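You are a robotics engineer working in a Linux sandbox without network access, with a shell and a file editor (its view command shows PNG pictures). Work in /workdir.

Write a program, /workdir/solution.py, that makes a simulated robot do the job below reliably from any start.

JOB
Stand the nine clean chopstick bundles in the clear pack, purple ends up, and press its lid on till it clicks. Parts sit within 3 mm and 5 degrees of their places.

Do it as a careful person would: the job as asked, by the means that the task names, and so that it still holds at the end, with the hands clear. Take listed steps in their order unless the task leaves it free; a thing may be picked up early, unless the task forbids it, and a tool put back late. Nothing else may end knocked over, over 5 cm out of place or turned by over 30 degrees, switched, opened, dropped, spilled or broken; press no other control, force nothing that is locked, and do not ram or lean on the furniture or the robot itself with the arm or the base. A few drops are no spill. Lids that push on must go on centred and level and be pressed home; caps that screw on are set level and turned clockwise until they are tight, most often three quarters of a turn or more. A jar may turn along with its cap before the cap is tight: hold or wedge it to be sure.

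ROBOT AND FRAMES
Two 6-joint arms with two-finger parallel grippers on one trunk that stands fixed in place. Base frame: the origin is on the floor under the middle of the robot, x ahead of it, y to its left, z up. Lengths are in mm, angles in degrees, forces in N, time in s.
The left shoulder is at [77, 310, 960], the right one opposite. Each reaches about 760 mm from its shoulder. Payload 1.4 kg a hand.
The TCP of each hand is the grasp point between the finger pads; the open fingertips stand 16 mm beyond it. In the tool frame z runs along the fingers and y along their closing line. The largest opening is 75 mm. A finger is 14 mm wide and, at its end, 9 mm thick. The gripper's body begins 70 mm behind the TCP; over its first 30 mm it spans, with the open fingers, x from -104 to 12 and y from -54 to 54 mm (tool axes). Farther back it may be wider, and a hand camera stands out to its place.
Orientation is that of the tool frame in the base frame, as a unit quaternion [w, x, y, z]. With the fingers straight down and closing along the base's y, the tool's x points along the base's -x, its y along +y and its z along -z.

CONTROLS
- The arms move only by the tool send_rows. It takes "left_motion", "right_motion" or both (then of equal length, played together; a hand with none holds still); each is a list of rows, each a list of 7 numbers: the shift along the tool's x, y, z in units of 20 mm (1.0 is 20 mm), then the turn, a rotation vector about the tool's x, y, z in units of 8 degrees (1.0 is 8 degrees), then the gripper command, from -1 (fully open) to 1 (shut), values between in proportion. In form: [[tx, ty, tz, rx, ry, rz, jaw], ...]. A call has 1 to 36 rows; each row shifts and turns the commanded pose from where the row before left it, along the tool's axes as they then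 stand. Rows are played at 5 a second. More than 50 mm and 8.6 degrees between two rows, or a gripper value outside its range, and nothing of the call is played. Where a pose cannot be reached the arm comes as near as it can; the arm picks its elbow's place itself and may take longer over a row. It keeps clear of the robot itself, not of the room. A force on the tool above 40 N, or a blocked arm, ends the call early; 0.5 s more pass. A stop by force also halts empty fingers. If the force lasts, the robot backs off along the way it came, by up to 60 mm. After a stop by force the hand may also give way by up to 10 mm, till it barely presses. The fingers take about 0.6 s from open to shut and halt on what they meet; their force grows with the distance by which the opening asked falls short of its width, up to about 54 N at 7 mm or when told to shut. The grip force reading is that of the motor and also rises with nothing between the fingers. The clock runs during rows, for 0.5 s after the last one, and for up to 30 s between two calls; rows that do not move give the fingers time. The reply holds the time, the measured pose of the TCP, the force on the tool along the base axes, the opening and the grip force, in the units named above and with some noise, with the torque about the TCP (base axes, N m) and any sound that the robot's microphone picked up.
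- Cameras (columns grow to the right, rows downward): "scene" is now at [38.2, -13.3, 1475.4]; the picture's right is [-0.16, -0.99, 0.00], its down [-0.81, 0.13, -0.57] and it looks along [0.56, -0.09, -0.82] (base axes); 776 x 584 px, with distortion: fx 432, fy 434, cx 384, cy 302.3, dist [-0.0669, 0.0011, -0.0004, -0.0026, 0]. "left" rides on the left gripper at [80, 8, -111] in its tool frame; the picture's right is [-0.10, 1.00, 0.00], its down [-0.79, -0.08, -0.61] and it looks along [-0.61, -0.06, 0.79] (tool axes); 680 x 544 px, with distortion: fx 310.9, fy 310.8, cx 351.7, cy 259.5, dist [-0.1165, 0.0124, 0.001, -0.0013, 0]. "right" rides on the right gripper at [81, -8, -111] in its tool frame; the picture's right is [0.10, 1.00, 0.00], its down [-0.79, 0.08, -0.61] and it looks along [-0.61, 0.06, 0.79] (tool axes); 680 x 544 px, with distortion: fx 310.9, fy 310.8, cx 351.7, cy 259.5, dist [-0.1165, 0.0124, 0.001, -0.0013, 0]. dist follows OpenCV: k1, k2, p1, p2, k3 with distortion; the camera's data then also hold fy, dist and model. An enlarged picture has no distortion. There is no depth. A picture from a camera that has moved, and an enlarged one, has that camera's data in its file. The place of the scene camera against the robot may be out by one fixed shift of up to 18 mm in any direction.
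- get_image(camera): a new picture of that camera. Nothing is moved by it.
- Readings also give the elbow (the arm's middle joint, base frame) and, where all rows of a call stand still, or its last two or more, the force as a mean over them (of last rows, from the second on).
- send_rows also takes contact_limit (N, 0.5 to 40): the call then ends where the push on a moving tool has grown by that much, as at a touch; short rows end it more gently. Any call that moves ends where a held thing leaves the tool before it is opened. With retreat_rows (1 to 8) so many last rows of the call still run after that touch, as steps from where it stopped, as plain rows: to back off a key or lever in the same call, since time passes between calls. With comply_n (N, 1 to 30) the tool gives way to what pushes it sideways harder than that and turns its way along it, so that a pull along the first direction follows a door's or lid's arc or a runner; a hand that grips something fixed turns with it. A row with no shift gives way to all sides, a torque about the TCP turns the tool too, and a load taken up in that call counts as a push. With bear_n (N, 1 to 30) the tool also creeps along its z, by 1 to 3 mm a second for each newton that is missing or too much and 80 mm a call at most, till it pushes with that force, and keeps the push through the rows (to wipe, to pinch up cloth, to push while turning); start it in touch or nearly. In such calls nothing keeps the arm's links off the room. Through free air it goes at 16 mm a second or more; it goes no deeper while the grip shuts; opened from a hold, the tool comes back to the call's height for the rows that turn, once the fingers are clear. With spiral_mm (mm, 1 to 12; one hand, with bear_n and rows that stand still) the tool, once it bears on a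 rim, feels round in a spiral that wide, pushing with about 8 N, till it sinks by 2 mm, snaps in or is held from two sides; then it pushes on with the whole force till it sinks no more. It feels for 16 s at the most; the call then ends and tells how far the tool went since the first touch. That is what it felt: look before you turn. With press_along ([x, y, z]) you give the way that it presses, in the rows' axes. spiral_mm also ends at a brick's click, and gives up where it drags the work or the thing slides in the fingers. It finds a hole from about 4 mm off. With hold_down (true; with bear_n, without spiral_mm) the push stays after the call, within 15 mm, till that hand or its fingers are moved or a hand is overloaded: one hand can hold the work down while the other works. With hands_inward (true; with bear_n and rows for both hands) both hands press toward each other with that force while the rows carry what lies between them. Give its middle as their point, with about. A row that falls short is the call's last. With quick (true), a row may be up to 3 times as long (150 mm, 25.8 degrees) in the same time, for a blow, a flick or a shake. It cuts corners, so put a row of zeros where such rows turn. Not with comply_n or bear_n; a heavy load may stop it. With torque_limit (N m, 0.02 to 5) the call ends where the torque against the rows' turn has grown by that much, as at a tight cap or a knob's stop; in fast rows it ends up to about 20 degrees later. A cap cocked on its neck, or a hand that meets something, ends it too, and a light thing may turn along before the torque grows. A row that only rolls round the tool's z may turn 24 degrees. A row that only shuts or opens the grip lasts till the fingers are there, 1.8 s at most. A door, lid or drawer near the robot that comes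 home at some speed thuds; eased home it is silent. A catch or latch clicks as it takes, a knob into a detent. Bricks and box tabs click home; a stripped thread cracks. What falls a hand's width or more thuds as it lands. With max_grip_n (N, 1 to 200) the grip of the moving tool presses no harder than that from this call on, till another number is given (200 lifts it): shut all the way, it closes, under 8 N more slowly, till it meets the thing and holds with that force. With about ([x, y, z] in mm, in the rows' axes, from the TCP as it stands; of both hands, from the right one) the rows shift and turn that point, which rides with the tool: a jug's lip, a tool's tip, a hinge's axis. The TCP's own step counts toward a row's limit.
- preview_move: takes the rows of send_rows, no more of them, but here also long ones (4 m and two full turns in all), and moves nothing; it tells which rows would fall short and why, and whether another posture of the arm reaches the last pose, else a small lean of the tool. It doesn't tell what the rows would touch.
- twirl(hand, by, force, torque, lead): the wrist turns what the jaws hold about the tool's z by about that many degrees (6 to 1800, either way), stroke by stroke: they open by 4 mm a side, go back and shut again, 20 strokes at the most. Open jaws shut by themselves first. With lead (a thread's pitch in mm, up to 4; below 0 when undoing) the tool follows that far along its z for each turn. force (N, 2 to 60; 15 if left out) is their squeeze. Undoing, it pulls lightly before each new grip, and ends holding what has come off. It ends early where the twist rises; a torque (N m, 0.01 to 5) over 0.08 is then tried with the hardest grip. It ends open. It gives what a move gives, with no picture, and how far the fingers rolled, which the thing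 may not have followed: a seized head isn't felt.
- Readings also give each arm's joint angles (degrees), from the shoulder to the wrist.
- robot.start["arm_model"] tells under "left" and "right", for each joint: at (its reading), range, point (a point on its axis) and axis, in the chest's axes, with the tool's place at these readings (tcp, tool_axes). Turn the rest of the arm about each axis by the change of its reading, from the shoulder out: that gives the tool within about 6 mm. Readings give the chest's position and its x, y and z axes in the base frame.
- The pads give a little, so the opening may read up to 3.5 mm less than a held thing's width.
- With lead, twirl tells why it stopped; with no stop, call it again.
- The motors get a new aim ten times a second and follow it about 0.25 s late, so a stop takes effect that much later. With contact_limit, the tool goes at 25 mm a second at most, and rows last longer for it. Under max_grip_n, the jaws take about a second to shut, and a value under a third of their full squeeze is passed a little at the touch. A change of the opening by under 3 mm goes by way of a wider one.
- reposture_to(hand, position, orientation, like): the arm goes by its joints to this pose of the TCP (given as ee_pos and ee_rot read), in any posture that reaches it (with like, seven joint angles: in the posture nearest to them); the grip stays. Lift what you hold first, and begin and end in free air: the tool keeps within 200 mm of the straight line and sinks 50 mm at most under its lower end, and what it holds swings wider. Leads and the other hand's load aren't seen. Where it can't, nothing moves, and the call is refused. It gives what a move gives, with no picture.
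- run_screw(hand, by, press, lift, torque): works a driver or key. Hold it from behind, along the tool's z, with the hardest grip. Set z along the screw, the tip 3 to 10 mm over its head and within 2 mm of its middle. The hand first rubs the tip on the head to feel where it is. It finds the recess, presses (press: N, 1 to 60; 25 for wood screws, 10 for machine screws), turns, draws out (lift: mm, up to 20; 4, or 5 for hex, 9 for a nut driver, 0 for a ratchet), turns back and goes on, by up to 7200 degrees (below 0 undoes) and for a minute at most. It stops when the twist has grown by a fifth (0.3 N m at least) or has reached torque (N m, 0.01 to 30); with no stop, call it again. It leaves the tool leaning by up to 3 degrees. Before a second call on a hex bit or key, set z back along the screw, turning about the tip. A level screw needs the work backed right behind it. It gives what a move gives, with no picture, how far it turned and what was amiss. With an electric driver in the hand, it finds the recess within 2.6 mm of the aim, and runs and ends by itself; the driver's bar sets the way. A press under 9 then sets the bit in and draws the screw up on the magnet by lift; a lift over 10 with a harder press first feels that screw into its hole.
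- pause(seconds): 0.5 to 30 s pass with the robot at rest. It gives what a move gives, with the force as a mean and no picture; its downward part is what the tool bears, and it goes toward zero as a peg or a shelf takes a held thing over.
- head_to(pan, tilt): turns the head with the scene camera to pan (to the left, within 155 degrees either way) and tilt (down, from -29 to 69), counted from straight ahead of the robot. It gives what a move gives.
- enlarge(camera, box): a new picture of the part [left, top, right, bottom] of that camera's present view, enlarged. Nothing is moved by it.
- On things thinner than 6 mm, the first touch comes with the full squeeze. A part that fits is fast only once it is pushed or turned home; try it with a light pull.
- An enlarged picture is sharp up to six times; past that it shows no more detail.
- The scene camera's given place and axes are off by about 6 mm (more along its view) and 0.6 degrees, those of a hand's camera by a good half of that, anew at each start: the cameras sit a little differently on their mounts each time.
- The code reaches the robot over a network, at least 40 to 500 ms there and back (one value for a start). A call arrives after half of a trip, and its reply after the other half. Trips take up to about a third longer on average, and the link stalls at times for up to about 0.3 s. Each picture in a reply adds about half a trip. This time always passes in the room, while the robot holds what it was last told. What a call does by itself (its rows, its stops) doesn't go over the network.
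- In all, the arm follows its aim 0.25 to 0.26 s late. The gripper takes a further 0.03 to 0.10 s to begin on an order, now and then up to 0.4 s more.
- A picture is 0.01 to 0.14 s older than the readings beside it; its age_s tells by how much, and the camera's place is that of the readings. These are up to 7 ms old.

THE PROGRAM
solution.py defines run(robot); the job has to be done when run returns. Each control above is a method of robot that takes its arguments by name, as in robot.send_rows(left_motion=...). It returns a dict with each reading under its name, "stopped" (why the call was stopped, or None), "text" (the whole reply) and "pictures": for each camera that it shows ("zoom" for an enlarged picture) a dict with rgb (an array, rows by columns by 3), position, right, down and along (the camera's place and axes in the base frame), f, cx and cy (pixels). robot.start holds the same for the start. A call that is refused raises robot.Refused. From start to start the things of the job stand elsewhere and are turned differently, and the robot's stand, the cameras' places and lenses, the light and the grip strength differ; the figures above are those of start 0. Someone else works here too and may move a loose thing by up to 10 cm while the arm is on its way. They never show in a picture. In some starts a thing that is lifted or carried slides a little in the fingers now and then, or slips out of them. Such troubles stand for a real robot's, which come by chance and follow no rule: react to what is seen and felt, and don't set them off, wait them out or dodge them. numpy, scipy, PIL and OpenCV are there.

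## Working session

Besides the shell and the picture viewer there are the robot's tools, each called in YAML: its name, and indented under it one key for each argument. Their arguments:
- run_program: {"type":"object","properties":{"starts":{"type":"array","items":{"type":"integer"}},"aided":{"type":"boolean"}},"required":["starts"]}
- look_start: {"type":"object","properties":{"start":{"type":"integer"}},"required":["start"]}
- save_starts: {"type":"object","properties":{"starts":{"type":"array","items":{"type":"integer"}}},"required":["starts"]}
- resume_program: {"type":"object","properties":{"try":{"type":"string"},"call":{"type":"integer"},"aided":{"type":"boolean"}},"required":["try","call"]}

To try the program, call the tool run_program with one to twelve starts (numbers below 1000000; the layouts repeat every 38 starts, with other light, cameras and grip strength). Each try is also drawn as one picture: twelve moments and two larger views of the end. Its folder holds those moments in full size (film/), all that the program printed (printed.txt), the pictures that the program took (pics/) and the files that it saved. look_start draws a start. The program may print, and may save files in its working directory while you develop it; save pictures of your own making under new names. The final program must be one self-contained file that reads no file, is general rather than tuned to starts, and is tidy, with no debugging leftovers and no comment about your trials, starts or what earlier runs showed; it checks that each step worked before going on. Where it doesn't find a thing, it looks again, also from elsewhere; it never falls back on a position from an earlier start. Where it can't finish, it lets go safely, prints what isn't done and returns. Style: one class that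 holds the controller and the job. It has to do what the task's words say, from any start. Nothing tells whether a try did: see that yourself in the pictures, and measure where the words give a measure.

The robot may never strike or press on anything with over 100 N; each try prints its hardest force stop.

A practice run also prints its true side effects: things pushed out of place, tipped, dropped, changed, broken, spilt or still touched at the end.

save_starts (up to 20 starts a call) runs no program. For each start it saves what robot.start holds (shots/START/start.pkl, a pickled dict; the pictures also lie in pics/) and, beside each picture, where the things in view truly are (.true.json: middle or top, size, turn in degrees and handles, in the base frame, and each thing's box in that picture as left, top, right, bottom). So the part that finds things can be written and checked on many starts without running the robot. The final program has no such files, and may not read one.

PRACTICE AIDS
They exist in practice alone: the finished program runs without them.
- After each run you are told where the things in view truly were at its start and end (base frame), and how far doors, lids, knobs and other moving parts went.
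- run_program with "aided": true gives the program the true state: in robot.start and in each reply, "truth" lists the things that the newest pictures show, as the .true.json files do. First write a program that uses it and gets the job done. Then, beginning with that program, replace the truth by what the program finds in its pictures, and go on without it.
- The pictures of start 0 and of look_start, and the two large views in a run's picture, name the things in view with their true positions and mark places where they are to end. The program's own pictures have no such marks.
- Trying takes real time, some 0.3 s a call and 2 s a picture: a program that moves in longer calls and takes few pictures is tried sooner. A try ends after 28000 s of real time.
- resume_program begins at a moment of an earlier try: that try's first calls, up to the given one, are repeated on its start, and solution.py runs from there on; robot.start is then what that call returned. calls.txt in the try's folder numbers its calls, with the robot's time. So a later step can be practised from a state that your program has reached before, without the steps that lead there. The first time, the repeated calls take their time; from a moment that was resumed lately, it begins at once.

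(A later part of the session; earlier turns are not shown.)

run_program:
  starts: [0]
  aided: true

```text
start 0: the program ran to its end; ended at 1 s after 8 calls; force stops 0; side effects: none; picture: runs/003_start0/film.png
truly, at the start (base frame, mm): chopstick bundle middle [479.0, 67.0, 752.0], turned -88.0 degrees; chopstick bundle middle [498.0, 123.0, 752.0], turned -91.0 degrees; chopstick bundle middle [476.0, 175.0, 752.0], turned -93.0 degrees; chopstick bundle middle [483.0, 236.0, 752.0], turned -91.0 degrees; chopstick bundle middle [465.0, 284.0, 752.0], turned -91.0 degrees; chopstick bundle middle [514.0, -170.0, 752.0], turned -86.0 degrees; chopstick bundle middle [497.0, -280.0, 752.0], turned -89.0 degrees; chopstick bundle middle [460.0, -338.0, 752.0], turned -91.0 degrees; chopstick bundle middle [549.0, -400.0, 752.0], turned -94.0 degrees; clear lid middle [590.0, -42.0, 822.0], turned -27.0 degrees; yellow chopstick rest middle [370.0, -505.0, 748.0], turned 5.0 degrees; scrap tray middle [385.0, 545.0, 752.0], turned -90.0 degrees; blue chopstick rest middle [370.0, -575.0, 748.0], turned -6.0 degrees; thumb nut middle [510.0, 425.0, 747.0], turned -90.0 degrees; thumb nut middle [510.0, 475.0, 747.0], turned -90.0 degrees; element cover middle [470.0, 600.0, 747.0], turned -90.0 degrees
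truly, at the end (base frame, mm): chopstick bundle middle [479.0, 67.0, 752.0], turned -88.0 degrees; chopstick bundle middle [498.0, 123.0, 752.0], turned -91.0 degrees; chopstick bundle middle [476.0, 175.0, 752.0], turned -93.0 degrees; chopstick bundle middle [483.0, 236.0, 752.0], turned -91.0 degrees; chopstick bundle middle [465.0, 284.0, 752.0], turned -91.0 degrees; chopstick bundle middle [514.0, -170.0, 752.0], turned -86.0 degrees; chopstick bundle middle [497.0, -280.0, 752.0], turned -89.0 degrees; chopstick bundle middle [460.0, -338.0, 752.0], turned -91.0 degrees; chopstick bundle middle [549.0, -400.0, 752.0], turned -94.0 degrees; clear lid middle [590.0, -42.0, 822.0], turned -27.0 degrees; yellow chopstick rest middle [370.0, -505.0, 748.0], turned 5.0 degrees; scrap tray middle [385.0, 545.0, 752.0], turned -90.0 degrees; blue chopstick rest middle [370.0, -575.0, 748.0], turned -6.0 degrees; thumb nut middle [510.0, 425.0, 747.0], turned -90.0 degrees; thumb nut middle [510.0, 475.0, 747.0], turned -90.0 degrees; element cover middle [470.0, 600.0, 747.0], turned -90.0 degrees
 array([-0.8131,  0.1289, -0.5677]), 'along': array([ 0.5607, -0.0889, -0.8232]), 'f': 2356.7, 'cx': 575.1, 'cy': 1170.2, 'age_s': 0.03, 'rgb': (584, 776, 3)}}
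[{'name': 'chopstick bundle', 'centre': [479.0, 67.0, 752.0], 'size': [26.0, 25.0, 240.0], 'yaw': -88.0, 'tilt': 90, 'foot_top_z': [740.0, 765.0]}, {'name': 'chopstick bundle', 'centre': [498.0, 123.0, 752.0], 'size': [26.0, 25.0, 240.0], 'yaw': -91.0, 'tilt': 90, 'foot_top_z': [740.0, 765.0]}, {'name': 'chopstick bundle', 'centre': [476.0, 175.0, 752.0], 'size': [26.0, 25.0, 240.0], 'yaw': -93.0, 'tilt': 90, 'foot_top_z': [740.0, 765.0]}, {'name': 'chopstick bundle', 'centre': [483.0, 236.0, 752.0], 'size': [26.0, 25.0, 240.0], 'yaw': -91.0, 'tilt': 90, 'foot_top_z': [740.0, 765.0]}, {'name': 'chopstick bundle', 'centre': [465.0, 284.0, 752.0], 'size': [26.0, 25.0, 240.0], 'yaw': -91.0, 'tilt': 90, 'foot_top_z': [740.0, 765.0]}, {'name': 'chopstick bundle', 'centre': [514.0, -170.0, 752.0], 'size': [26.0, 25.0, 240.0], 'yaw': -86.0, 'tilt': 90, 'foot_top_z': [740.0, 765.0]}, {'name': 'chopstick bundle', 'centre': [497.0, -280.0, 752.0], 'size': [26.0, 25.0, 240.0], 'yaw': -89.0, 'tilt': 90, 'foot_top_z': [740.0, 765.0]}, {'name': 'chopstick bundle', 'centre': [460.0, -338.0, 752.0], 'size': [26.0, 25.0, 240.0], 'yaw': -91.0, 'tilt': 90, 'foot_top_z': [740.0, 765.0]}, {'name': 'chopstick bundle', 'centre': [549.0, -400.0, 752.0], 'size': [26.0, 25.0, 240.0], 'yaw': -94.0, 'tilt': 90, 'foot_top_z': [740.0, 765.0]}, {'name': 'clear lid', 'centre': [590.0, -42.0, 822.0], 'size': [104.0, 104.0, 165.0], 'yaw': -27.0, 'tilt': 0, 'foot_top_z': [740.0, 905.0]}, {'name': 'yellow chopstick rest', 'centre': [370.0, -505.0, 748.0], 'size': [44.0, 16.0, 17.0], 'yaw': 5.0, 'tilt': 0, 'foot_top_z': [740.0, 757.0]}, {'name': 'scrap tray', 'centre': [385.0, 545.0, 752.0], 'size': [270.0, 90.0, 25.0], 'yaw': -90.0, 'tilt': 0, 'foot_top_z': [740.0, 765.0]}, {'name': 'blue chopstick rest',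 'centre': [370.0, -575.0, 748.0], 'size': [44.0, 16.0, 17.0], 'yaw': -6.0, 'tilt': 0, 'foot_top_z': [740.0, 757.0]}, {'name': 'thumb nut', 'centre': [510.0, 425.0, 747.0], 'size': [19.0, 19.0, 15.0], 'yaw': -90.0, 'tilt': 0, 'foot_top_z': [740.0, 755.0]}, {'name': 'thumb nut', 'centre': [510.0, 475.0, 747.0], 'size': [19.0, 19.0, 15.0], 'yaw': -90.0, 'tilt': 0, 'foot_top_z': [740.0, 755.0]}, {'name': 'element cover', 'centre': [470.0, 600.0, 747.0], 'size': [156.0, 46.0, 15.0], 'yaw': -90.0, 'tilt': 0, 'foot_top_z': [740.0, 755.0]}]
```

```bash
cd /workdir; ls -R runs | head -60; cat runs/003_start0/calls.txt; cut -c1-300 runs/003_start0/printed.txt | head -60
```

```text
runs:
003_start0

runs/003_start0:
calls.txt
film
film.png
pics
printed.txt
solution.py

runs/003_start0/film:
00_0s.png
01_0s.png
02_0s.png
03_0s.png
04_0s.png
05_0s.png
06_0s.png
07_0s.png
08_0s.png
09_1s.png
10_1s.png
11_1s.png

runs/003_start0/pics:
000_left.json
000_left.png
000_right.json
000_right.png
000_scene.json
000_scene.png
001_scene.json
001_scene.png
002_zoom.json
002_zoom.png
003_zoom.json
003_zoom.png
004_zoom.json
004_zoom.png
005_zoom.json
005_zoom.png
006_zoom.json
006_zoom.png
007_zoom.json
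007_zoom.png
008_zoom.json
008_zoom.png
1 0.1 s get_image
2 0.2 s enlarge
3 0.4 s enlarge
4 0.5 s enlarge
5 0.6 s enlarge
6 0.7 s enlarge
7 0.9 s enlarge
8 1.0 s enlarge
taken
[{'name': 'chopstick bundle', 'centre': [479.0, 67.0, 752.0], 'size': [26.0, 25.0, 240.0], 'yaw': -88.0, 'tilt': 90, 'foot_top_z': [740.0, 765.0]}, {'name': 'chopstick bundle', 'centre': [498.0, 123.0, 752.0], 'size': [26.0, 25.0, 240.0], 'yaw': -91.0, 'tilt': 90, 'foot_top_z': [740.0, 765.0]}, {'na
3.43 times; it has an f, cx and cy of its own
{'zoom': {'position': array([  38.2,  -13.3, 1475.4]), 'right': array([-0.1566, -0.9877,  0.    ]), 'down': array([-0.8131,  0.1289, -0.5677]), 'along': array([ 0.5607, -0.0889, -0.8232]), 'f': 1483.7, 'cx': 612.9, 'cy': 762.6, 'age_s': 0.048, 'rgb': (584, 776, 3)}}
[{'name': 'chopstick bundle', 'centre': [479.0, 67.0, 752.0], 'size': [26.0, 25.0, 240.0], 'yaw': -88.0, 'tilt': 90, 'foot_top_z': [740.0, 765.0]}, {'name': 'chopstick bundle', 'centre': [498.0, 123.0, 752.0], 'size': [26.0, 25.0, 240.0], 'yaw': -91.0, 'tilt': 90, 'foot_top_z': [740.0, 765.0]}, {'na
6.44 times; it has an f, cx and cy of its own
{'zoom': {'position': array([  38.2,  -13.3, 1475.4]), 'right': array([-0.1566, -0.9877,  0.    ]), 'down': array([-0.8131,  0.1289, -0.5677]), 'along': array([ 0.5607, -0.0889, -0.8232]), 'f': 2784.2, 'cx': 542.9, 'cy': 531.6, 'age_s': 0.034, 'rgb': (584, 776, 3)}}
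[{'name': 'chopstick bundle', 'centre': [479.0, 67.0, 752.0], 'size': [26.0, 25.0, 240.0], 'yaw': -88.0, 'tilt': 90, 'foot_top_z': [740.0, 765.0]}, {'name': 'chopstick bundle', 'centre': [498.0, 123.0, 752.0], 'size': [26.0, 25.0, 240.0], 'yaw': -91.0, 'tilt': 90, 'foot_top_z': [740.0, 765.0]}, {'na
4.87 times; it has an f, cx and cy of its own
{'zoom': {'position': array([  38.2,  -13.3, 1475.4]), 'right': array([-0.1566, -0.9877,  0.    ]), 'down': array([-0.8131,  0.1289, -0.5677]), 'along': array([ 0.5607, -0.0889, -0.8232]), 'f': 2102.2, 'cx': 480.4, 'cy': 108.0, 'age_s': 0.031, 'rgb': (584, 776, 3)}}
[{'name': 'chopstick bundle', 'centre': [479.0, 67.0, 752.0], 'size': [26.0, 25.0, 240.0], 'yaw': -88.0, 'tilt': 90, 'foot_top_z': [740.0, 765.0]}, {'name': 'chopstick bundle', 'centre': [498.0, 123.0, 752.0], 'size': [26.0, 25.0, 240.0], 'yaw': -91.0, 'tilt': 90, 'foot_top_z': [740.0, 765.0]}, {'na
3.85 times; it has an f, cx and cy of its own
{'zoom': {'position': array([  38.2,  -13.3, 1475.4]), 'right': array([-0.1566, -0.9877,  0.    ]), 'down': array([-0.8131,  0.1289, -0.5677]), 'along': array([ 0.5607, -0.0889, -0.8232]), 'f': 1664.5, 'cx': 51.1, 'cy': 241.8, 'age_s': 0.017, 'rgb': (584, 776, 3)}}
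[{'name': 'chopstick bundle', 'centre': [479.0, 67.0, 752.0], 'size': [26.0, 25.0, 240.0], 'yaw': -88.0, 'tilt': 90, 'foot_top_z': [740.0, 765.0]}, {'name': 'chopstick bundle', 'centre': [498.0, 123.0, 752.0], 'size': [26.0, 25.0, 240.0], 'yaw': -91.0, 'tilt': 90, 'foot_top_z': [740.0, 765.0]}, {'na
3.37 times; it has an f, cx and cy of its own
{'zoom': {'position': array([  38.2,  -13.3, 1475.4]), 'right': array([-0.1566, -0.9877,  0.    ]), 'down': array([-0.8131,  0.1289, -0.5677]), 'along': array([ 0.5607, -0.0889, -0.8232]), 'f': 1457.1, 'cx': 865.0, 'cy': 110.0, 'age_s': 0.047, 'rgb': (584, 776, 3)}}
[{'name': 'chopstick bundle', 'centre': [479.0, 67.0, 752.0], 'size': [26.0, 25.0, 240.0], 'yaw': -88.0, 'tilt': 90, 'foot_top_z': [740.0, 765.0]}, {'name': 'chopstick bundle', 'centre': [498.0, 123.0, 752.0], 'size': [26.0, 25.0, 240.0], 'yaw': -91.0, 'tilt': 90, 'foot_top_z': [740.0, 765.0]}, {'na
5.87 times; it has an f, cx and cy of its own
{'zoom': {'position': array([  38.2,  -13.3, 1475.4]), 'right': array([-0.1566, -0.9877,  0.    ]), 'down': array([-0.8131,  0.1289, -0.5677]), 'along': array([ 0.5607, -0.0889, -0.8232]), 'f': 2534.5, 'cx': 1004.5, 'cy': 836.3, 'age_s': 0.044, 'rgb': (584, 776, 3)}}
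[{'name': 'chopstick bundle', 'centre': [479.0, 67.0, 752.0], 'size': [26.0, 25.0, 240.0], 'yaw': -88.0, 'tilt': 90, 'foot_top_z': [740.0, 765.0]}, {'name': 'chopstick bundle', 'centre': [498.0, 123.0, 752.0], 'size': [26.0, 25.0, 240.0], 'yaw': -91.0, 'tilt': 90, 'foot_top_z': [740.0, 765.0]}, {'na
5.46 times; it has an f, cx and cy of its own
{'zoom': {'position': array([  38.2,  -13.3, 1475.4]), 'right': array([-0.1566, -0.9877,  0.    ]), 'down': array([-0.8131,  0.1289, -0.5677]), 'along': array([ 0.5607, -0.0889, -0.8232]), 'f': 2356.7, 'cx': 575.1, 'cy': 1170.2, 'age_s': 0.03, 'rgb': (584, 776, 3)}}
[{'name': 'chopstick bundle', 'centre': [479.0, 67.0, 752.0], 'size': [26.0, 25.0, 240.0], 'yaw': -88.0, 'tilt': 90, 'foot_top_z': [740.0, 765.0]}, {'name': 'chopstick bundle', 'centre': [498.0, 123.0, 752.0], 'size': [26.0, 25.0, 240.0], 'yaw': -91.0, 'tilt': 90, 'foot_top_z': [740.0, 765.0]}, {'na
```

View /workdir/runs/003_start0/pics/002_zoom.png

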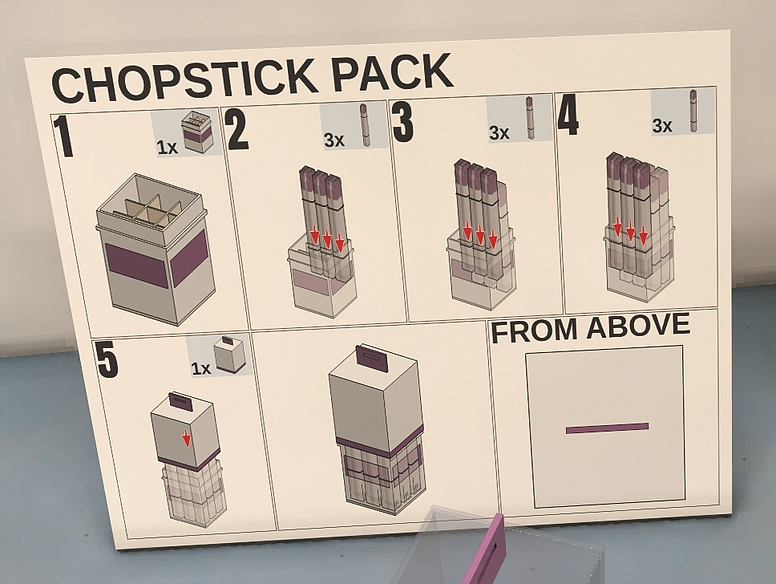

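View /workdir/runs/003_start0/pics/003_zoom.png

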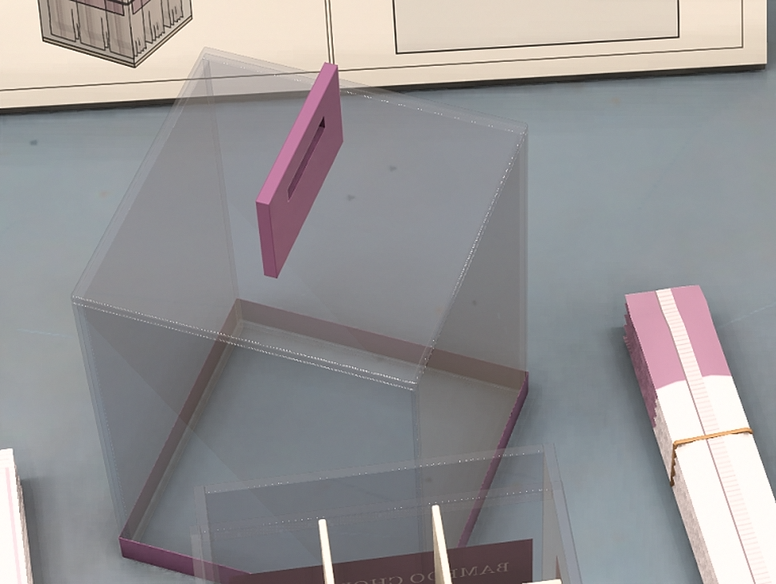

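View /workdir/runs/003_start0/pics/004_zoom.png

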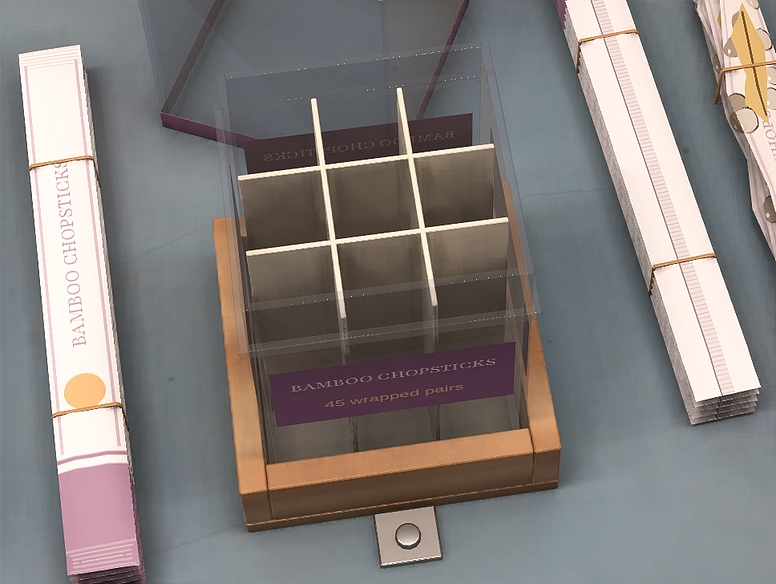

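View /workdir/runs/003_start0/pics/005_zoom.png

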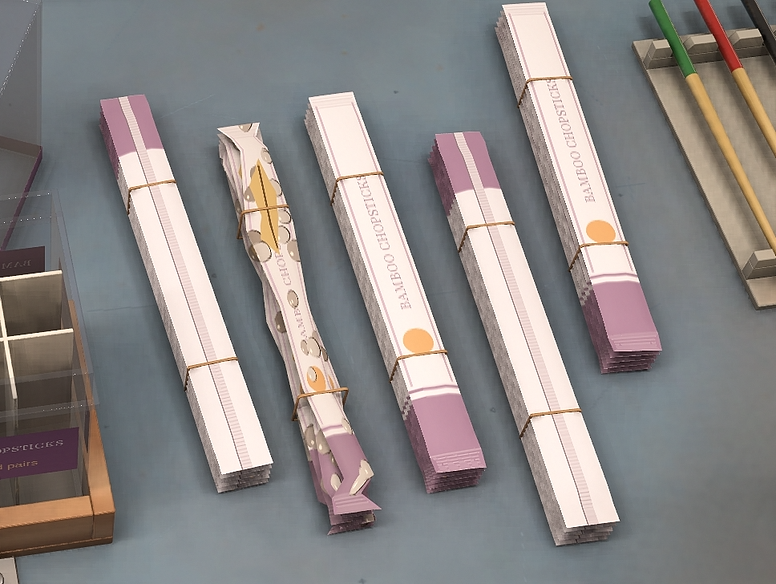

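View /workdir/runs/003_start0/film.png

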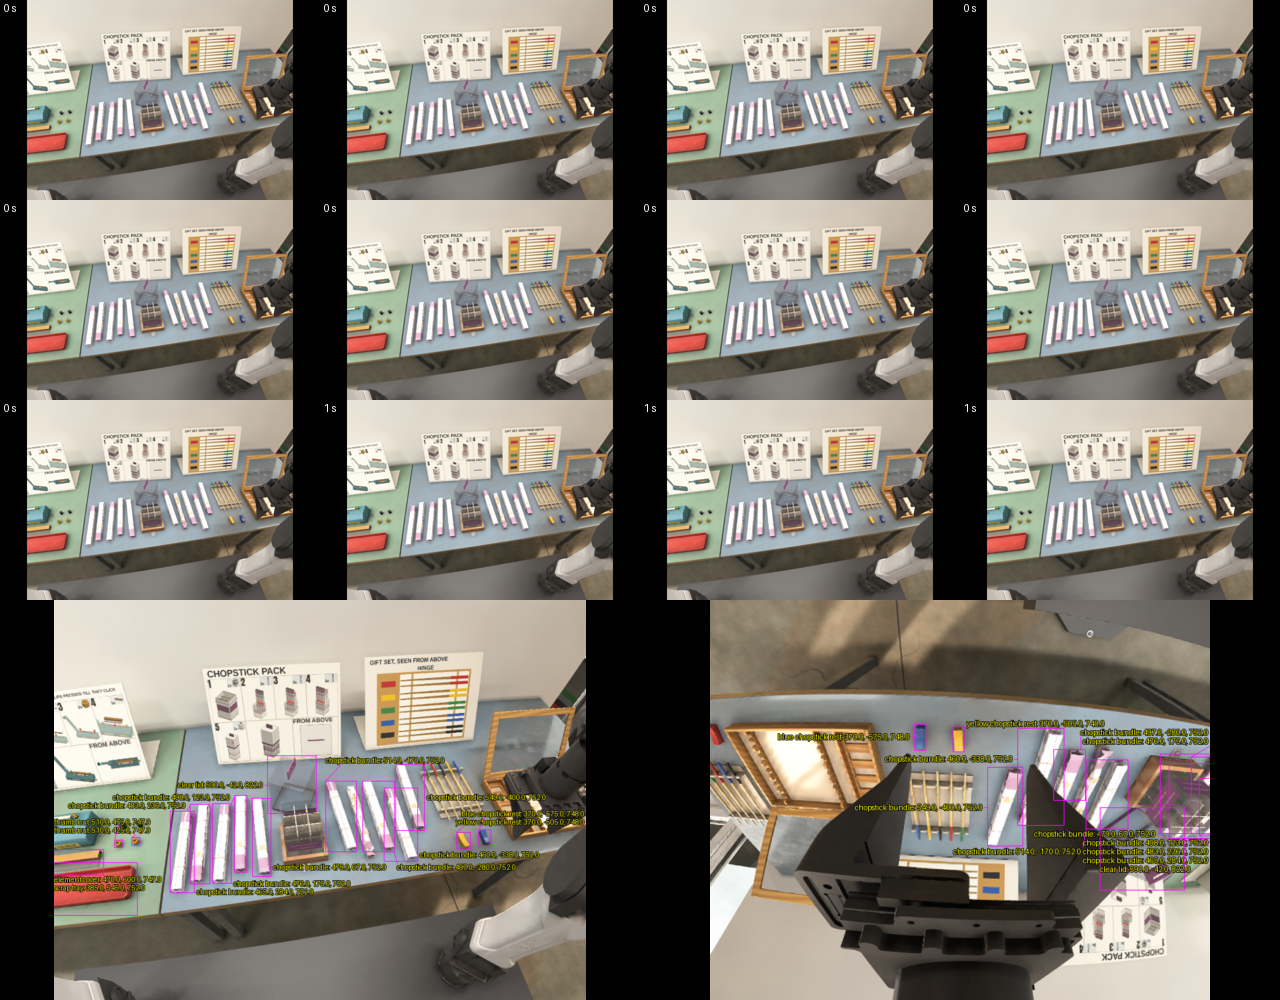

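```bash
mkdir -p /workdir/dev; cd /workdir/dev; cat > kin.py <<'E'
import numpy as np, pickle
from scipy.spatial.transform import Rotation as Rot
def rot(axis, deg):
    return Rot.from_rotvec(np.asarray(axis,float)/np.linalg.norm(axis)*np.radians(deg)).as_matrix()
def load(i): return pickle.load(open(f'/workdir/shots/{i}/start.pkl','rb'))
class Arm:
    def __init__(s,st,side):
        m=st['arm_model'][side]; k=[0,1,3,4,5,6]
        s.at=np.array(m['at'])[k]; s.rng=np.array(m['range'])[k]
        s.pt=np.array(m['point'])[k]+[0,0,960]; s.ax=np.array(m['axis'])[k]
        s.tcp=np.array(m['tcp'])+[0,0,960]; s.R=np.array(m['tool_axes']).T
    def fk(s,q):
        R=np.eye(3); t=np.zeros(3); P=[];A=[]
        for p,a,d in zip(s.pt,s.ax,q-s.at):
            P.append(R@p+t);A.append(R@a)
            r=rot(a,d); t=t+R@(p-r@p); R=R@r
        return R@s.tcp+t,R@s.R,np.array(P),np.array(A)
if __name__=='__main__':
    np.set_printoptions(precision=2,suppress=True)
    for i in (0,1,8):
      st=load(i)
      for side in('left','right'):
        a=Arm(st,side)
        p,R,P,A=a.fk(np.array([0,0,90,0,90,0.]))
        print(i,side,p,'\n',R,'\n',np.c_[P,A])
E
python3 kin.py
```

```text
0 left [ 565.24  300.08 1240.03] 
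 [[-0. -0.  1.]
 [ 0.  1.  0.]
 [-1.  0. -0.]] 
 [[  60.    300.    919.1     0.      0.     -1.  ]
 [  79.97  299.95  960.     -0.      1.      0.  ]
 [  79.97  300.01 1224.03   -0.      1.      0.  ]
 [ 324.98  300.01 1283.97   -0.      1.      0.  ]
 [ 398.93  300.01 1323.46    0.      0.      1.  ]
 [ 434.28  300.03 1283.98   -1.     -0.      0.  ]]
0 right [ 565.35 -299.94 1240.14] 
 [[ 0.  0.  1.]
 [-0.  1. -0.]
 [-1. -0.  0.]] 
 [[  60.   -300.    919.1     0.      0.      1.  ]
 [  80.   -300.    960.     -0.      1.      0.  ]
 [  79.99 -300.01 1224.02   -0.      1.     -0.  ]
 [ 324.99 -300.01 1284.06   -0.      1.      0.  ]
 [ 399.03 -299.92 1323.55    0.      0.     -1.  ]
 [ 434.29 -299.99 1284.12    1.     -0.      0.  ]]
1 left [ 565.26  300.   1240.01] 
 [[-0.  0.  1.]
 [ 0.  1. -0.]
 [-1.  0. -0.]] 
 [[  60.    300.    919.1     0.      0.     -1.  ]
 [  80.    299.99  960.     -0.      1.      0.  ]
 [  80.05  299.99 1224.04   -0.      1.     -0.  ]
 [ 324.98  300.01 1283.99   -0.      1.     -0.  ]
 [ 399.01  299.99 1323.54   -0.     -0.      1.  ]
 [ 434.28  300.05 1284.01   -1.      0.      0.  ]]
1 right [ 565.3  -299.99 1240.12] 
 [[ 0. -0.  1.]
 [-0.  1.  0.]
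 [-1. -0.  0.]] 
 [[  60.   -300.    919.1     0.      0.      1.  ]
 [  79.99 -299.95  960.      0.      1.      0.  ]
 [  79.98 -299.93 1223.97    0.      1.      0.  ]
 [ 324.94 -299.99 1284.07    0.      1.      0.  ]
 [ 398.95 -300.   1323.65    0.     -0.     -1.  ]
 [ 434.25 -300.06 1284.07    1.      0.      0.  ]]
8 left [ 565.35  299.99 1240.06] 
 [[ 0.  0.  1.]
 [ 0.  1. -0.]
 [-1. -0.  0.]] 
 [[  60.    300.    919.1     0.      0.     -1.  ]
 [  80.03  300.01  960.     -0.      1.      0.  ]
 [  80.01  299.95 1223.97   -0.      1.     -0.  ]
 [ 325.02  299.94 1284.02   -0.      1.     -0.  ]
 [ 399.04  300.05 1323.49   -0.     -0.      1.  ]
 [ 434.32  300.01 1283.97   -1.      0.     -0.  ]]
8 right [ 565.33 -300.02 1240.07] 
 [[-0.  0.  1.]
 [-0.  1. -0.]
 [-1. -0. -0.]] 
 [[  60.   -300.    919.1     0.      0.      1.  ]
 [  79.97 -299.92  960.      0.      1.      0.  ]
 [  80.03 -299.96 1223.96    0.      1.     -0.  ]
 [ 324.98 -299.96 1284.01    0.      1.     -0.  ]
 [ 398.99 -299.99 1323.57    0.     -0.     -1.  ]
 [ 434.28 -299.99 1284.05    1.     -0.     -0.  ]]
```

```bash
cd /workdir/dev; cat > ik.py <<'E'
import numpy as np
from kin import *
SH=dict(left=300.,right=-300.)
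FORE=np.hypot(245,60); FA=np.degrees(np.arctan2(60,245))
def ik(side,p,R):
    """-> q (base az, shoulder, elbow, pitch, yaw(rel 90), roll), margin deg"""
    W=np.asarray(p,float)-44*R[:,0]-166.3*R[:,2]
    d=W-[60,SH[side],960]
    az=np.arctan2(d[1],d[0]); e=np.array([np.cos(az),np.sin(az),0]); n=np.array([-e[1],e[0],0])
    z=R[:,2]; a=z@e; b=z[2]; yaw=np.degrees(np.arcsin(np.clip(z@n,-1,1)))
    down=np.arctan2(-b,a)
    r=np.hypot(d[0],d[1])-20-74*np.cos(down); h=d[2]+74*np.sin(down)
    D=np.hypot(r,h); c=(D*D-264**2-FORE**2)/(2*264*FORE)
    if c>1: return None,-(D-264-FORE)-1
    bend=np.arccos(np.clip(c,-1,1))
    sh=np.arctan2(r,h)-np.arctan2(FORE*np.sin(bend),264+FORE*np.cos(bend))
    el=np.degrees(bend)+FA; sh=np.degrees(sh)
    pitch=np.degrees(down)-(sh+el-90)
    x0=-(np.sin(down)*e+np.array([0,0,np.cos(down)])); y0=np.cross(z,x0)
    roll=np.degrees(np.arctan2(R[:,0]@y0,R[:,0]@x0))
    q=np.array([np.degrees(az),sh,el,pitch,yaw,roll])
    m=min(118-sh,sh+88,175-el,np.degrees(bend)-15,88-abs(pitch),88-abs(yaw),118-abs(roll))
    return q,m
def frame(z,x):
    z=np.array(z,float);z/=np.linalg.norm(z);x=np.array(x,float);x=x-z*(x@z);x/=np.linalg.norm(x)
    return np.c_[x,np.cross(z,x),z]
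def tool(az,dn,roll=0):
    a,b=np.radians([az,dn])
    z=[np.cos(a)*np.cos(b),np.sin(a)*np.cos(b),-np.sin(b)]
    x=[-np.cos(a)*np.sin(b),-np.sin(a)*np.sin(b),-np.cos(b)]
    return frame(z,x)@rot([0,0,1],roll)
if __name__=='__main__':
    np.set_printoptions(precision=0,suppress=True,linewidth=200)
    st=load(0)
    for s in SH:
        R=Rot.from_quat(st[s+'_ee_rot'],scalar_first=True).as_matrix()
        print(ik(s,st[s+'_ee_pos'],R),st[s+'_joint angles'])
    for side in SH:
      for az in (0,-90 if side=='left' else 90):
        for dn in (-15,0,15,30,45,60):
            out=[]
            for px in (335,385,435,485):
                row=[]
                for py in (-150,-100,-50,0,50):
                    m=min(ik(side,[px+dx,py+dy,z],tool(az,dn))[1] for dx in(-32,32,-90) for dy in (-32,32) for z in (1000,1135))
                    row.append('%4d'%m)
                out.append(''.join(row))
            print(side,az,dn,' | '.join(out))
E
python3 ik.py
```

```text
(array([30.,  6., 90., 84.,  1., 29.]), np.float64(4.113777206839799)) [-29.5, 5.5, 0.0, 90.4, 83.9, 90.5, -29.4]
(array([-37.,   5.,  91.,  84.,  -1., -36.]), np.float64(4.0456295100573385)) [-36.9, 5.0, 0.0, 90.7, 83.9, 90.8, -36.4]
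left 0 -15  -56 -64 -71 -78 -85 |  -36 -41 -46 -49 -51 |  -20 -24 -27 -30 -30 |   -8 -12 -15 -18 -19
left 0 0    0   0   0   1   1 |    6   7   8   9  11 |   11  13  15  17  20 |   -2  19  21  24  26
left 0 15  -38  -4  10  14  14 |  -21  16  17  18  20 |  -34   1  22  24  27 |  -52 -15  17  30  34
left 0 30  -66 -27  -7   3   8 |  -75 -37  -1  16  22 |  -88 -51 -17  13  32 | -106 -71 -37  -7  18
left 0 45 -105 -69 -34  -9  -1 | -119 -83 -49 -18   5 | -136-101 -69 -39 -12 | -156-123 -91 -63 -37
left 0 60 -139-105 -72 -42 -15 | -157-123 -92 -63 -37 | -178-145-115 -87 -62 | -201-170-140-114 -90
left -90 -15   -7 -14 -22 -36 -62 |   -6 -13 -22 -36 -60 |   -3 -11 -21 -34 -56 |    0  -8 -18 -32 -52
left -90 0   29  26  19  13   7 |   31  27  21  13   6 |   29  24  18  12   5 |    1  21  16  10   4
left -90 15   37  36  30  23  17 |   20  32  27  21  16 |   -9  11  24  19  15 |  -44 -23  -7   0  -5
left -90 30   -5  16  30  26  15 |  -34 -11   6  18   8 |  -65 -43 -25 -13  -5 |  -99 -78 -62 -50 -43
left -90 45  -63 -37 -14   1   0 |  -90 -64 -43 -25 -12 | -119 -95 -75 -58 -46 | -151-128-109 -93 -81
left -90 60 -116 -87 -61 -39 -20 | -141-113 -88 -67 -48 | -168-142-118 -97 -80 | -198-173-150-130-114
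right 0 -15 -106 -93 -85 -78 -71 |  -51 -51 -51 -49 -46 |  -30 -30 -30 -30 -27 |  -19 -19 -19 -18 -15
right 0 0    0   2   1   1   0 |    2   8  11   9   8 |    6  12  20  17  15 |   12  18  26  24  21
right 0 15   16  15  14  14  10 |   18  23  20  18  17 |   20  26  27  24  22 |   25  31  34  30  17
right 0 30   14  12   8   3  -7 |   30  26  22  16  -1 |   35  36  32  13 -17 |   41  33  18  -7 -37
right 0 45    5   2  -1  -9 -34 |   14  10   5 -18 -49 |   19  10 -12 -39 -69 |    0 -14 -37 -63 -91
right 0 60   -4  -7 -15 -42 -72 |   -6 -14 -37 -63 -92 |  -22 -40 -62 -87-115 |  -52 -69 -90-114-140
right 90 -15 -131-105 -62 -36 -22 | -120 -95 -60 -36 -22 | -108 -86 -56 -34 -21 |  -97 -77 -52 -32 -18
right 90 0 -148  -1   7  13  19 | -145  -1   6  13  21 | -140  -1   5  12  18 | -133  -1   4  10  16
right 90 15  -34   8  17  23  30 |  -29   3  16  21  27 |  -28  -6  15  19  24 |  -49 -26  -5   0  -7
right 90 30  -16   0  15  26  30 |  -22  -5   8  18   6 |  -21 -11  -5 -13 -25 |  -58 -48 -43 -50 -62
right 90 45  -17  -7   0   1 -14 |  -20 -22 -12 -25 -43 |  -36 -38 -46 -58 -75 |  -72 -74 -81 -93-109
right 90 60  -22 -20 -20 -39 -61 |  -24 -34 -48 -67 -88 |  -57 -67 -80 -97-118 |  -92-101-114-130-150
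```

```bash
cd /workdir; cat > solution.py <<'E'
import numpy as np, time
from scipy.spatial.transform import Rotation as Rot
np.set_printoptions(precision=1,suppress=True,linewidth=200)
def Rq(q): return Rot.from_quat(q,scalar_first=True).as_matrix()
def frame(z,x):
    z=np.array(z,float);z/=np.linalg.norm(z);x=np.array(x,float);x=x-z*(x@z);x/=np.linalg.norm(x)
    return np.c_[x,np.cross(z,x),z]
def tool(az,dn,roll=0):
    a,b=np.radians([az,dn])
    z=[np.cos(a)*np.cos(b),np.sin(a)*np.cos(b),-np.sin(b)]
    x=[-np.cos(a)*np.sin(b),-np.sin(a)*np.sin(b),-np.cos(b)]
    return frame(z,x)@Rot.from_rotvec([0,0,np.radians(roll)]).as_matrix()
def rows(p0,R0,p1,R1,jaw,v=30,w=7):
    rv=Rot.from_matrix(R0.T@R1).as_rotvec()
    n=int(max(1,np.ceil(np.linalg.norm(p1-p0)/v),np.ceil(np.degrees(np.linalg.norm(rv))/w)))
    out=[];R=R0
    for i in range(n):
        out.append([*(R.T@(p1-p0)/n/20),*(np.degrees(rv)/n/8),jaw]); R=R@Rot.from_rotvec(rv/n).as_matrix()
    return [[float(a) for a in r] for r in out]
def run(robot):
    st=robot.start
    cmd={s:[np.array(st[s+'_ee_pos']),Rq(st[s+'_ee_rot'])] for s in('left','right')}
    def go(s,p,R,jaw=-1,tag='',**k):
        p=np.array(p,float); t=time.time()
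        r=robot.send_rows(**{s+'_motion':rows(*cmd[s],p,R,jaw)},**k); cmd[s]=[p,R]
        e=np.array(r[s+'_ee_pos'])-p; a=np.degrees(Rot.from_matrix(Rq(r[s+'_ee_rot'])@R.T).as_rotvec())
        print(tag,r['time'],'cmd',p,'err',e,a,'F',r[s+'_wrist_force'],r[s+'_wrist_torque'],'w',r[s+'_gripper_width'],r['stopped'],list(r['pictures']),'real %.1f'%(time.time()-t))
        return r
    p,R=cmd['left']
    r=go('left',p,R); print(r['text']); print([k for k in r])
    for i in range(3): go('left',p,R)
    R=tool(0,10); P=np.array([380,0,1130.])
    r=go('left',P,R,0); print(r['text'])
    go('left',P,R,0)
    robot.get_image(camera='scene');robot.get_image(camera='left')
    for ax in range(3):
        for d in (1,1,1,1,2,2,-1,-1,-1,-1,-2,-2):
            P=P+np.eye(3)[ax]*d; go('left',P,R,0,tag=f'ax{ax} {d}')
    go('left',[400,130,1100],tool(-90,10),0)
    robot.get_image(camera='scene');robot.get_image(camera='left')
    robot.enlarge(camera='scene',box=[60,120,400,400])
    go('right',[300,-160,1000],tool(0,90),0)
    robot.get_image(camera='scene');robot.get_image(camera='right');robot.get_image(camera='left')
    print(robot.preview_move(right_motion=[[0,0,-10,0,0,0,0]])['text'])
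E
```

```text
(no output)
```

run_program:
  starts: [0]

```text
start 0: the program ran to its end; ended at 43 s after 53 calls; force stops 0; side effects: none; picture: runs/004_start0/film.png
truly, at the start (base frame, mm): chopstick bundle middle [479.0, 67.0, 752.0], turned -88.0 degrees; chopstick bundle middle [498.0, 123.0, 752.0], turned -91.0 degrees; chopstick bundle middle [476.0, 175.0, 752.0], turned -93.0 degrees; chopstick bundle middle [483.0, 236.0, 752.0], turned -91.0 degrees; chopstick bundle middle [465.0, 284.0, 752.0], turned -91.0 degrees; chopstick bundle middle [514.0, -170.0, 752.0], turned -86.0 degrees; chopstick bundle middle [497.0, -280.0, 752.0], turned -89.0 degrees; chopstick bundle middle [460.0, -338.0, 752.0], turned -91.0 degrees; chopstick bundle middle [549.0, -400.0, 752.0], turned -94.0 degrees; clear lid middle [590.0, -42.0, 822.0], turned -27.0 degrees; yellow chopstick rest middle [370.0, -505.0, 748.0], turned 5.0 degrees; scrap tray middle [385.0, 545.0, 752.0], turned -90.0 degrees; blue chopstick rest middle [370.0, -575.0, 748.0], turned -6.0 degrees; thumb nut middle [510.0, 425.0, 747.0], turned -90.0 degrees; thumb nut middle [510.0, 475.0, 747.0], turned -90.0 degrees; element cover middle [470.0, 600.0, 747.0], turned -90.0 degrees
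truly, at the end (base frame, mm): chopstick bundle middle [479.0, 67.0, 752.0], turned -88.0 degrees; chopstick bundle middle [498.0, 123.0, 752.0], turned -91.0 degrees; chopstick bundle middle [476.0, 175.0, 752.0], turned -93.0 degrees; chopstick bundle middle [483.0, 236.0, 752.0], turned -91.0 degrees; chopstick bundle middle [465.0, 284.0, 752.0], turned -91.0 degrees; chopstick bundle middle [514.0, -170.0, 752.0], turned -86.0 degrees; chopstick bundle middle [497.0, -280.0, 752.0], turned -89.0 degrees; chopstick bundle middle [460.0, -338.0, 752.0], turned -91.0 degrees; chopstick bundle middle [549.0, -400.0, 752.0], turned -94.0 degrees; clear lid middle [590.0, -42.0, 822.0], turned -27.0 degrees; clear pack middle [435.0, -50.0, 818.0], turned -90.0 degrees; spoilt bundle middle [483.0, -224.0, 752.0], turned -89.0 degrees; yellow chopstick rest middle [370.0, -505.0, 748.0], turned 5.0 degrees
 w 38.0 None [] real 0.8
ax1 -1 25.3 cmd [ 380.    4. 1130.] err [-1.4  0.4 -0.4] [ 0.1  0.1 -0.1] F [0.6, 0.7, -0.6] [0.0, -0.03, 0.0] w 38.0 None [] real 1.4
ax1 -2 26.1 cmd [ 380.    2. 1130.] err [-1.4  1.8  0.3] [0.  0.1 0. ] F [-0.1, 0.4, -1.2] [-0.01, -0.01, -0.02] w 38.0 None [] real 0.7
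ax1 -2 26.9 cmd [ 380.    0. 1130.] err [-1.1  2.6  0.1] [-0.   0.1 -0.2] F [0.2, 1.0, -0.2] [0.01, 0.0, -0.03] w 38.0 None [] real 0.7
ax2 1 27.7 cmd [ 380.    0. 1131.] err [-0.9  2.5 -0.4] [-0.1  0.1 -0.1] F [0.0, 1.1, -1.1] [-0.03, 0.01, -0.03] w 38.0 None [] real 0.6
ax2 1 28.4 cmd [ 380.    0. 1132.] err [-1.2  2.5  0.3] [-0.1 -0.  -0.1] F [-0.3, 1.5, -0.7] [-0.02, -0.04, -0.01] w 38.0 None [] real 0.5
ax2 1 29.2 cmd [ 380.    0. 1133.] err [-0.8  2.3  0.2] [-0.2 -0.  -0.1] F [0.2, 0.6, -0.6] [0.01, 0.0, 0.0] w 38.0 None [] real 0.5
ax2 1 30.0 cmd [ 380.    0. 1134.] err [-0.9  2.3  0.4] [-0.2 -0.  -0.1] F [-0.7, 1.5, 0.2] [0.01, 0.02, 0.01] w 38.0 None [] real 0.5
ax2 2 30.8 cmd [ 380.    0. 1136.] err [-1.1  2.2  1.3] [-0.2 -0.  -0.1] F [-0.7, -0.4, -0.6] [-0.02, 0.0, 0.01] w 38.0 None [] real 1.3
ax2 2 31.6 cmd [ 380.    0. 1138.] err [-1.1  2.1  0.7] [-0.2 -0.  -0.1] F [-0.2, 1.6, -0.2] [0.04, -0.01, -0.03] w 38.0 None [] real 0.6
ax2 -1 32.4 cmd [ 380.    0. 1137.] err [-1.   1.9  1.1] [-0.1 -0.  -0.1] F [-0.2, 0.7, -0.1] [0.01, 0.02, 0.0] w 38.0 None [] real 0.5
ax2 -1 33.1 cmd [ 380.    0. 1136.] err [-1.1  1.8  2.1] [-0.1 -0.  -0.1] F [0.1, 1.0, 0.1] [-0.04, 0.0, 0.01] w 38.0 None [] real 0.5
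ax2 -1 33.9 cmd [ 380.    0. 1135.] err [-1.1  1.8  3.1] [-0.1 -0.  -0.1] F [0.3, 1.1, -1.0] [-0.03, -0.03, -0.01] w 38.0 None [] real 0.5
ax2 -1 34.7 cmd [ 380.    0. 1134.] err [-1.2  1.8  4. ] [-0.1 -0.  -0.1] F [0.7, 0.5, 0.6] [0.01, 0.01, 0.01] w 38.0 None [] real 0.5
ax2 -2 35.5 cmd [ 380.    0. 1132.] err [-0.9  1.7  3.4] [-0.2 -0.  -0.1] F [-0.5, 0.0, 0.3] [0.0, 0.01, 0.0] w 38.0 None [] real 0.5
ax2 -2 36.3 cmd [ 380.    0. 1130.] err [-0.8  1.7  4.1] [-0.1 -0.  -0.1] F [-0.7, 0.1, 0.6] [0.02, 0.01, 0.01] w 38.0 None [] real 1.2
 39.5 cmd [ 400.  130. 1100.] err [-4.2 -0.6 -0.2] [ 0.4  0.  -0.3] F [-1.5, -1.0, -0.5] [0.05, 0.04, -0.01] w 38.0 None [] real 1.7
 42.6 cmd [ 300. -160. 1000.] err [-3.3 -1.6  0.9] [0.2 0.7 0.2] F [-0.4, -0.9, -0.2] [0.02, 0.04, 0.03] w 38.1 None [] real 1.5
right hand would fall short: row 1 (row 1: joint 4 at its end (1 is at the shoulder); short by 171.0 mm and 0.0 degrees; no clear posture reaches the last pose from here)
```

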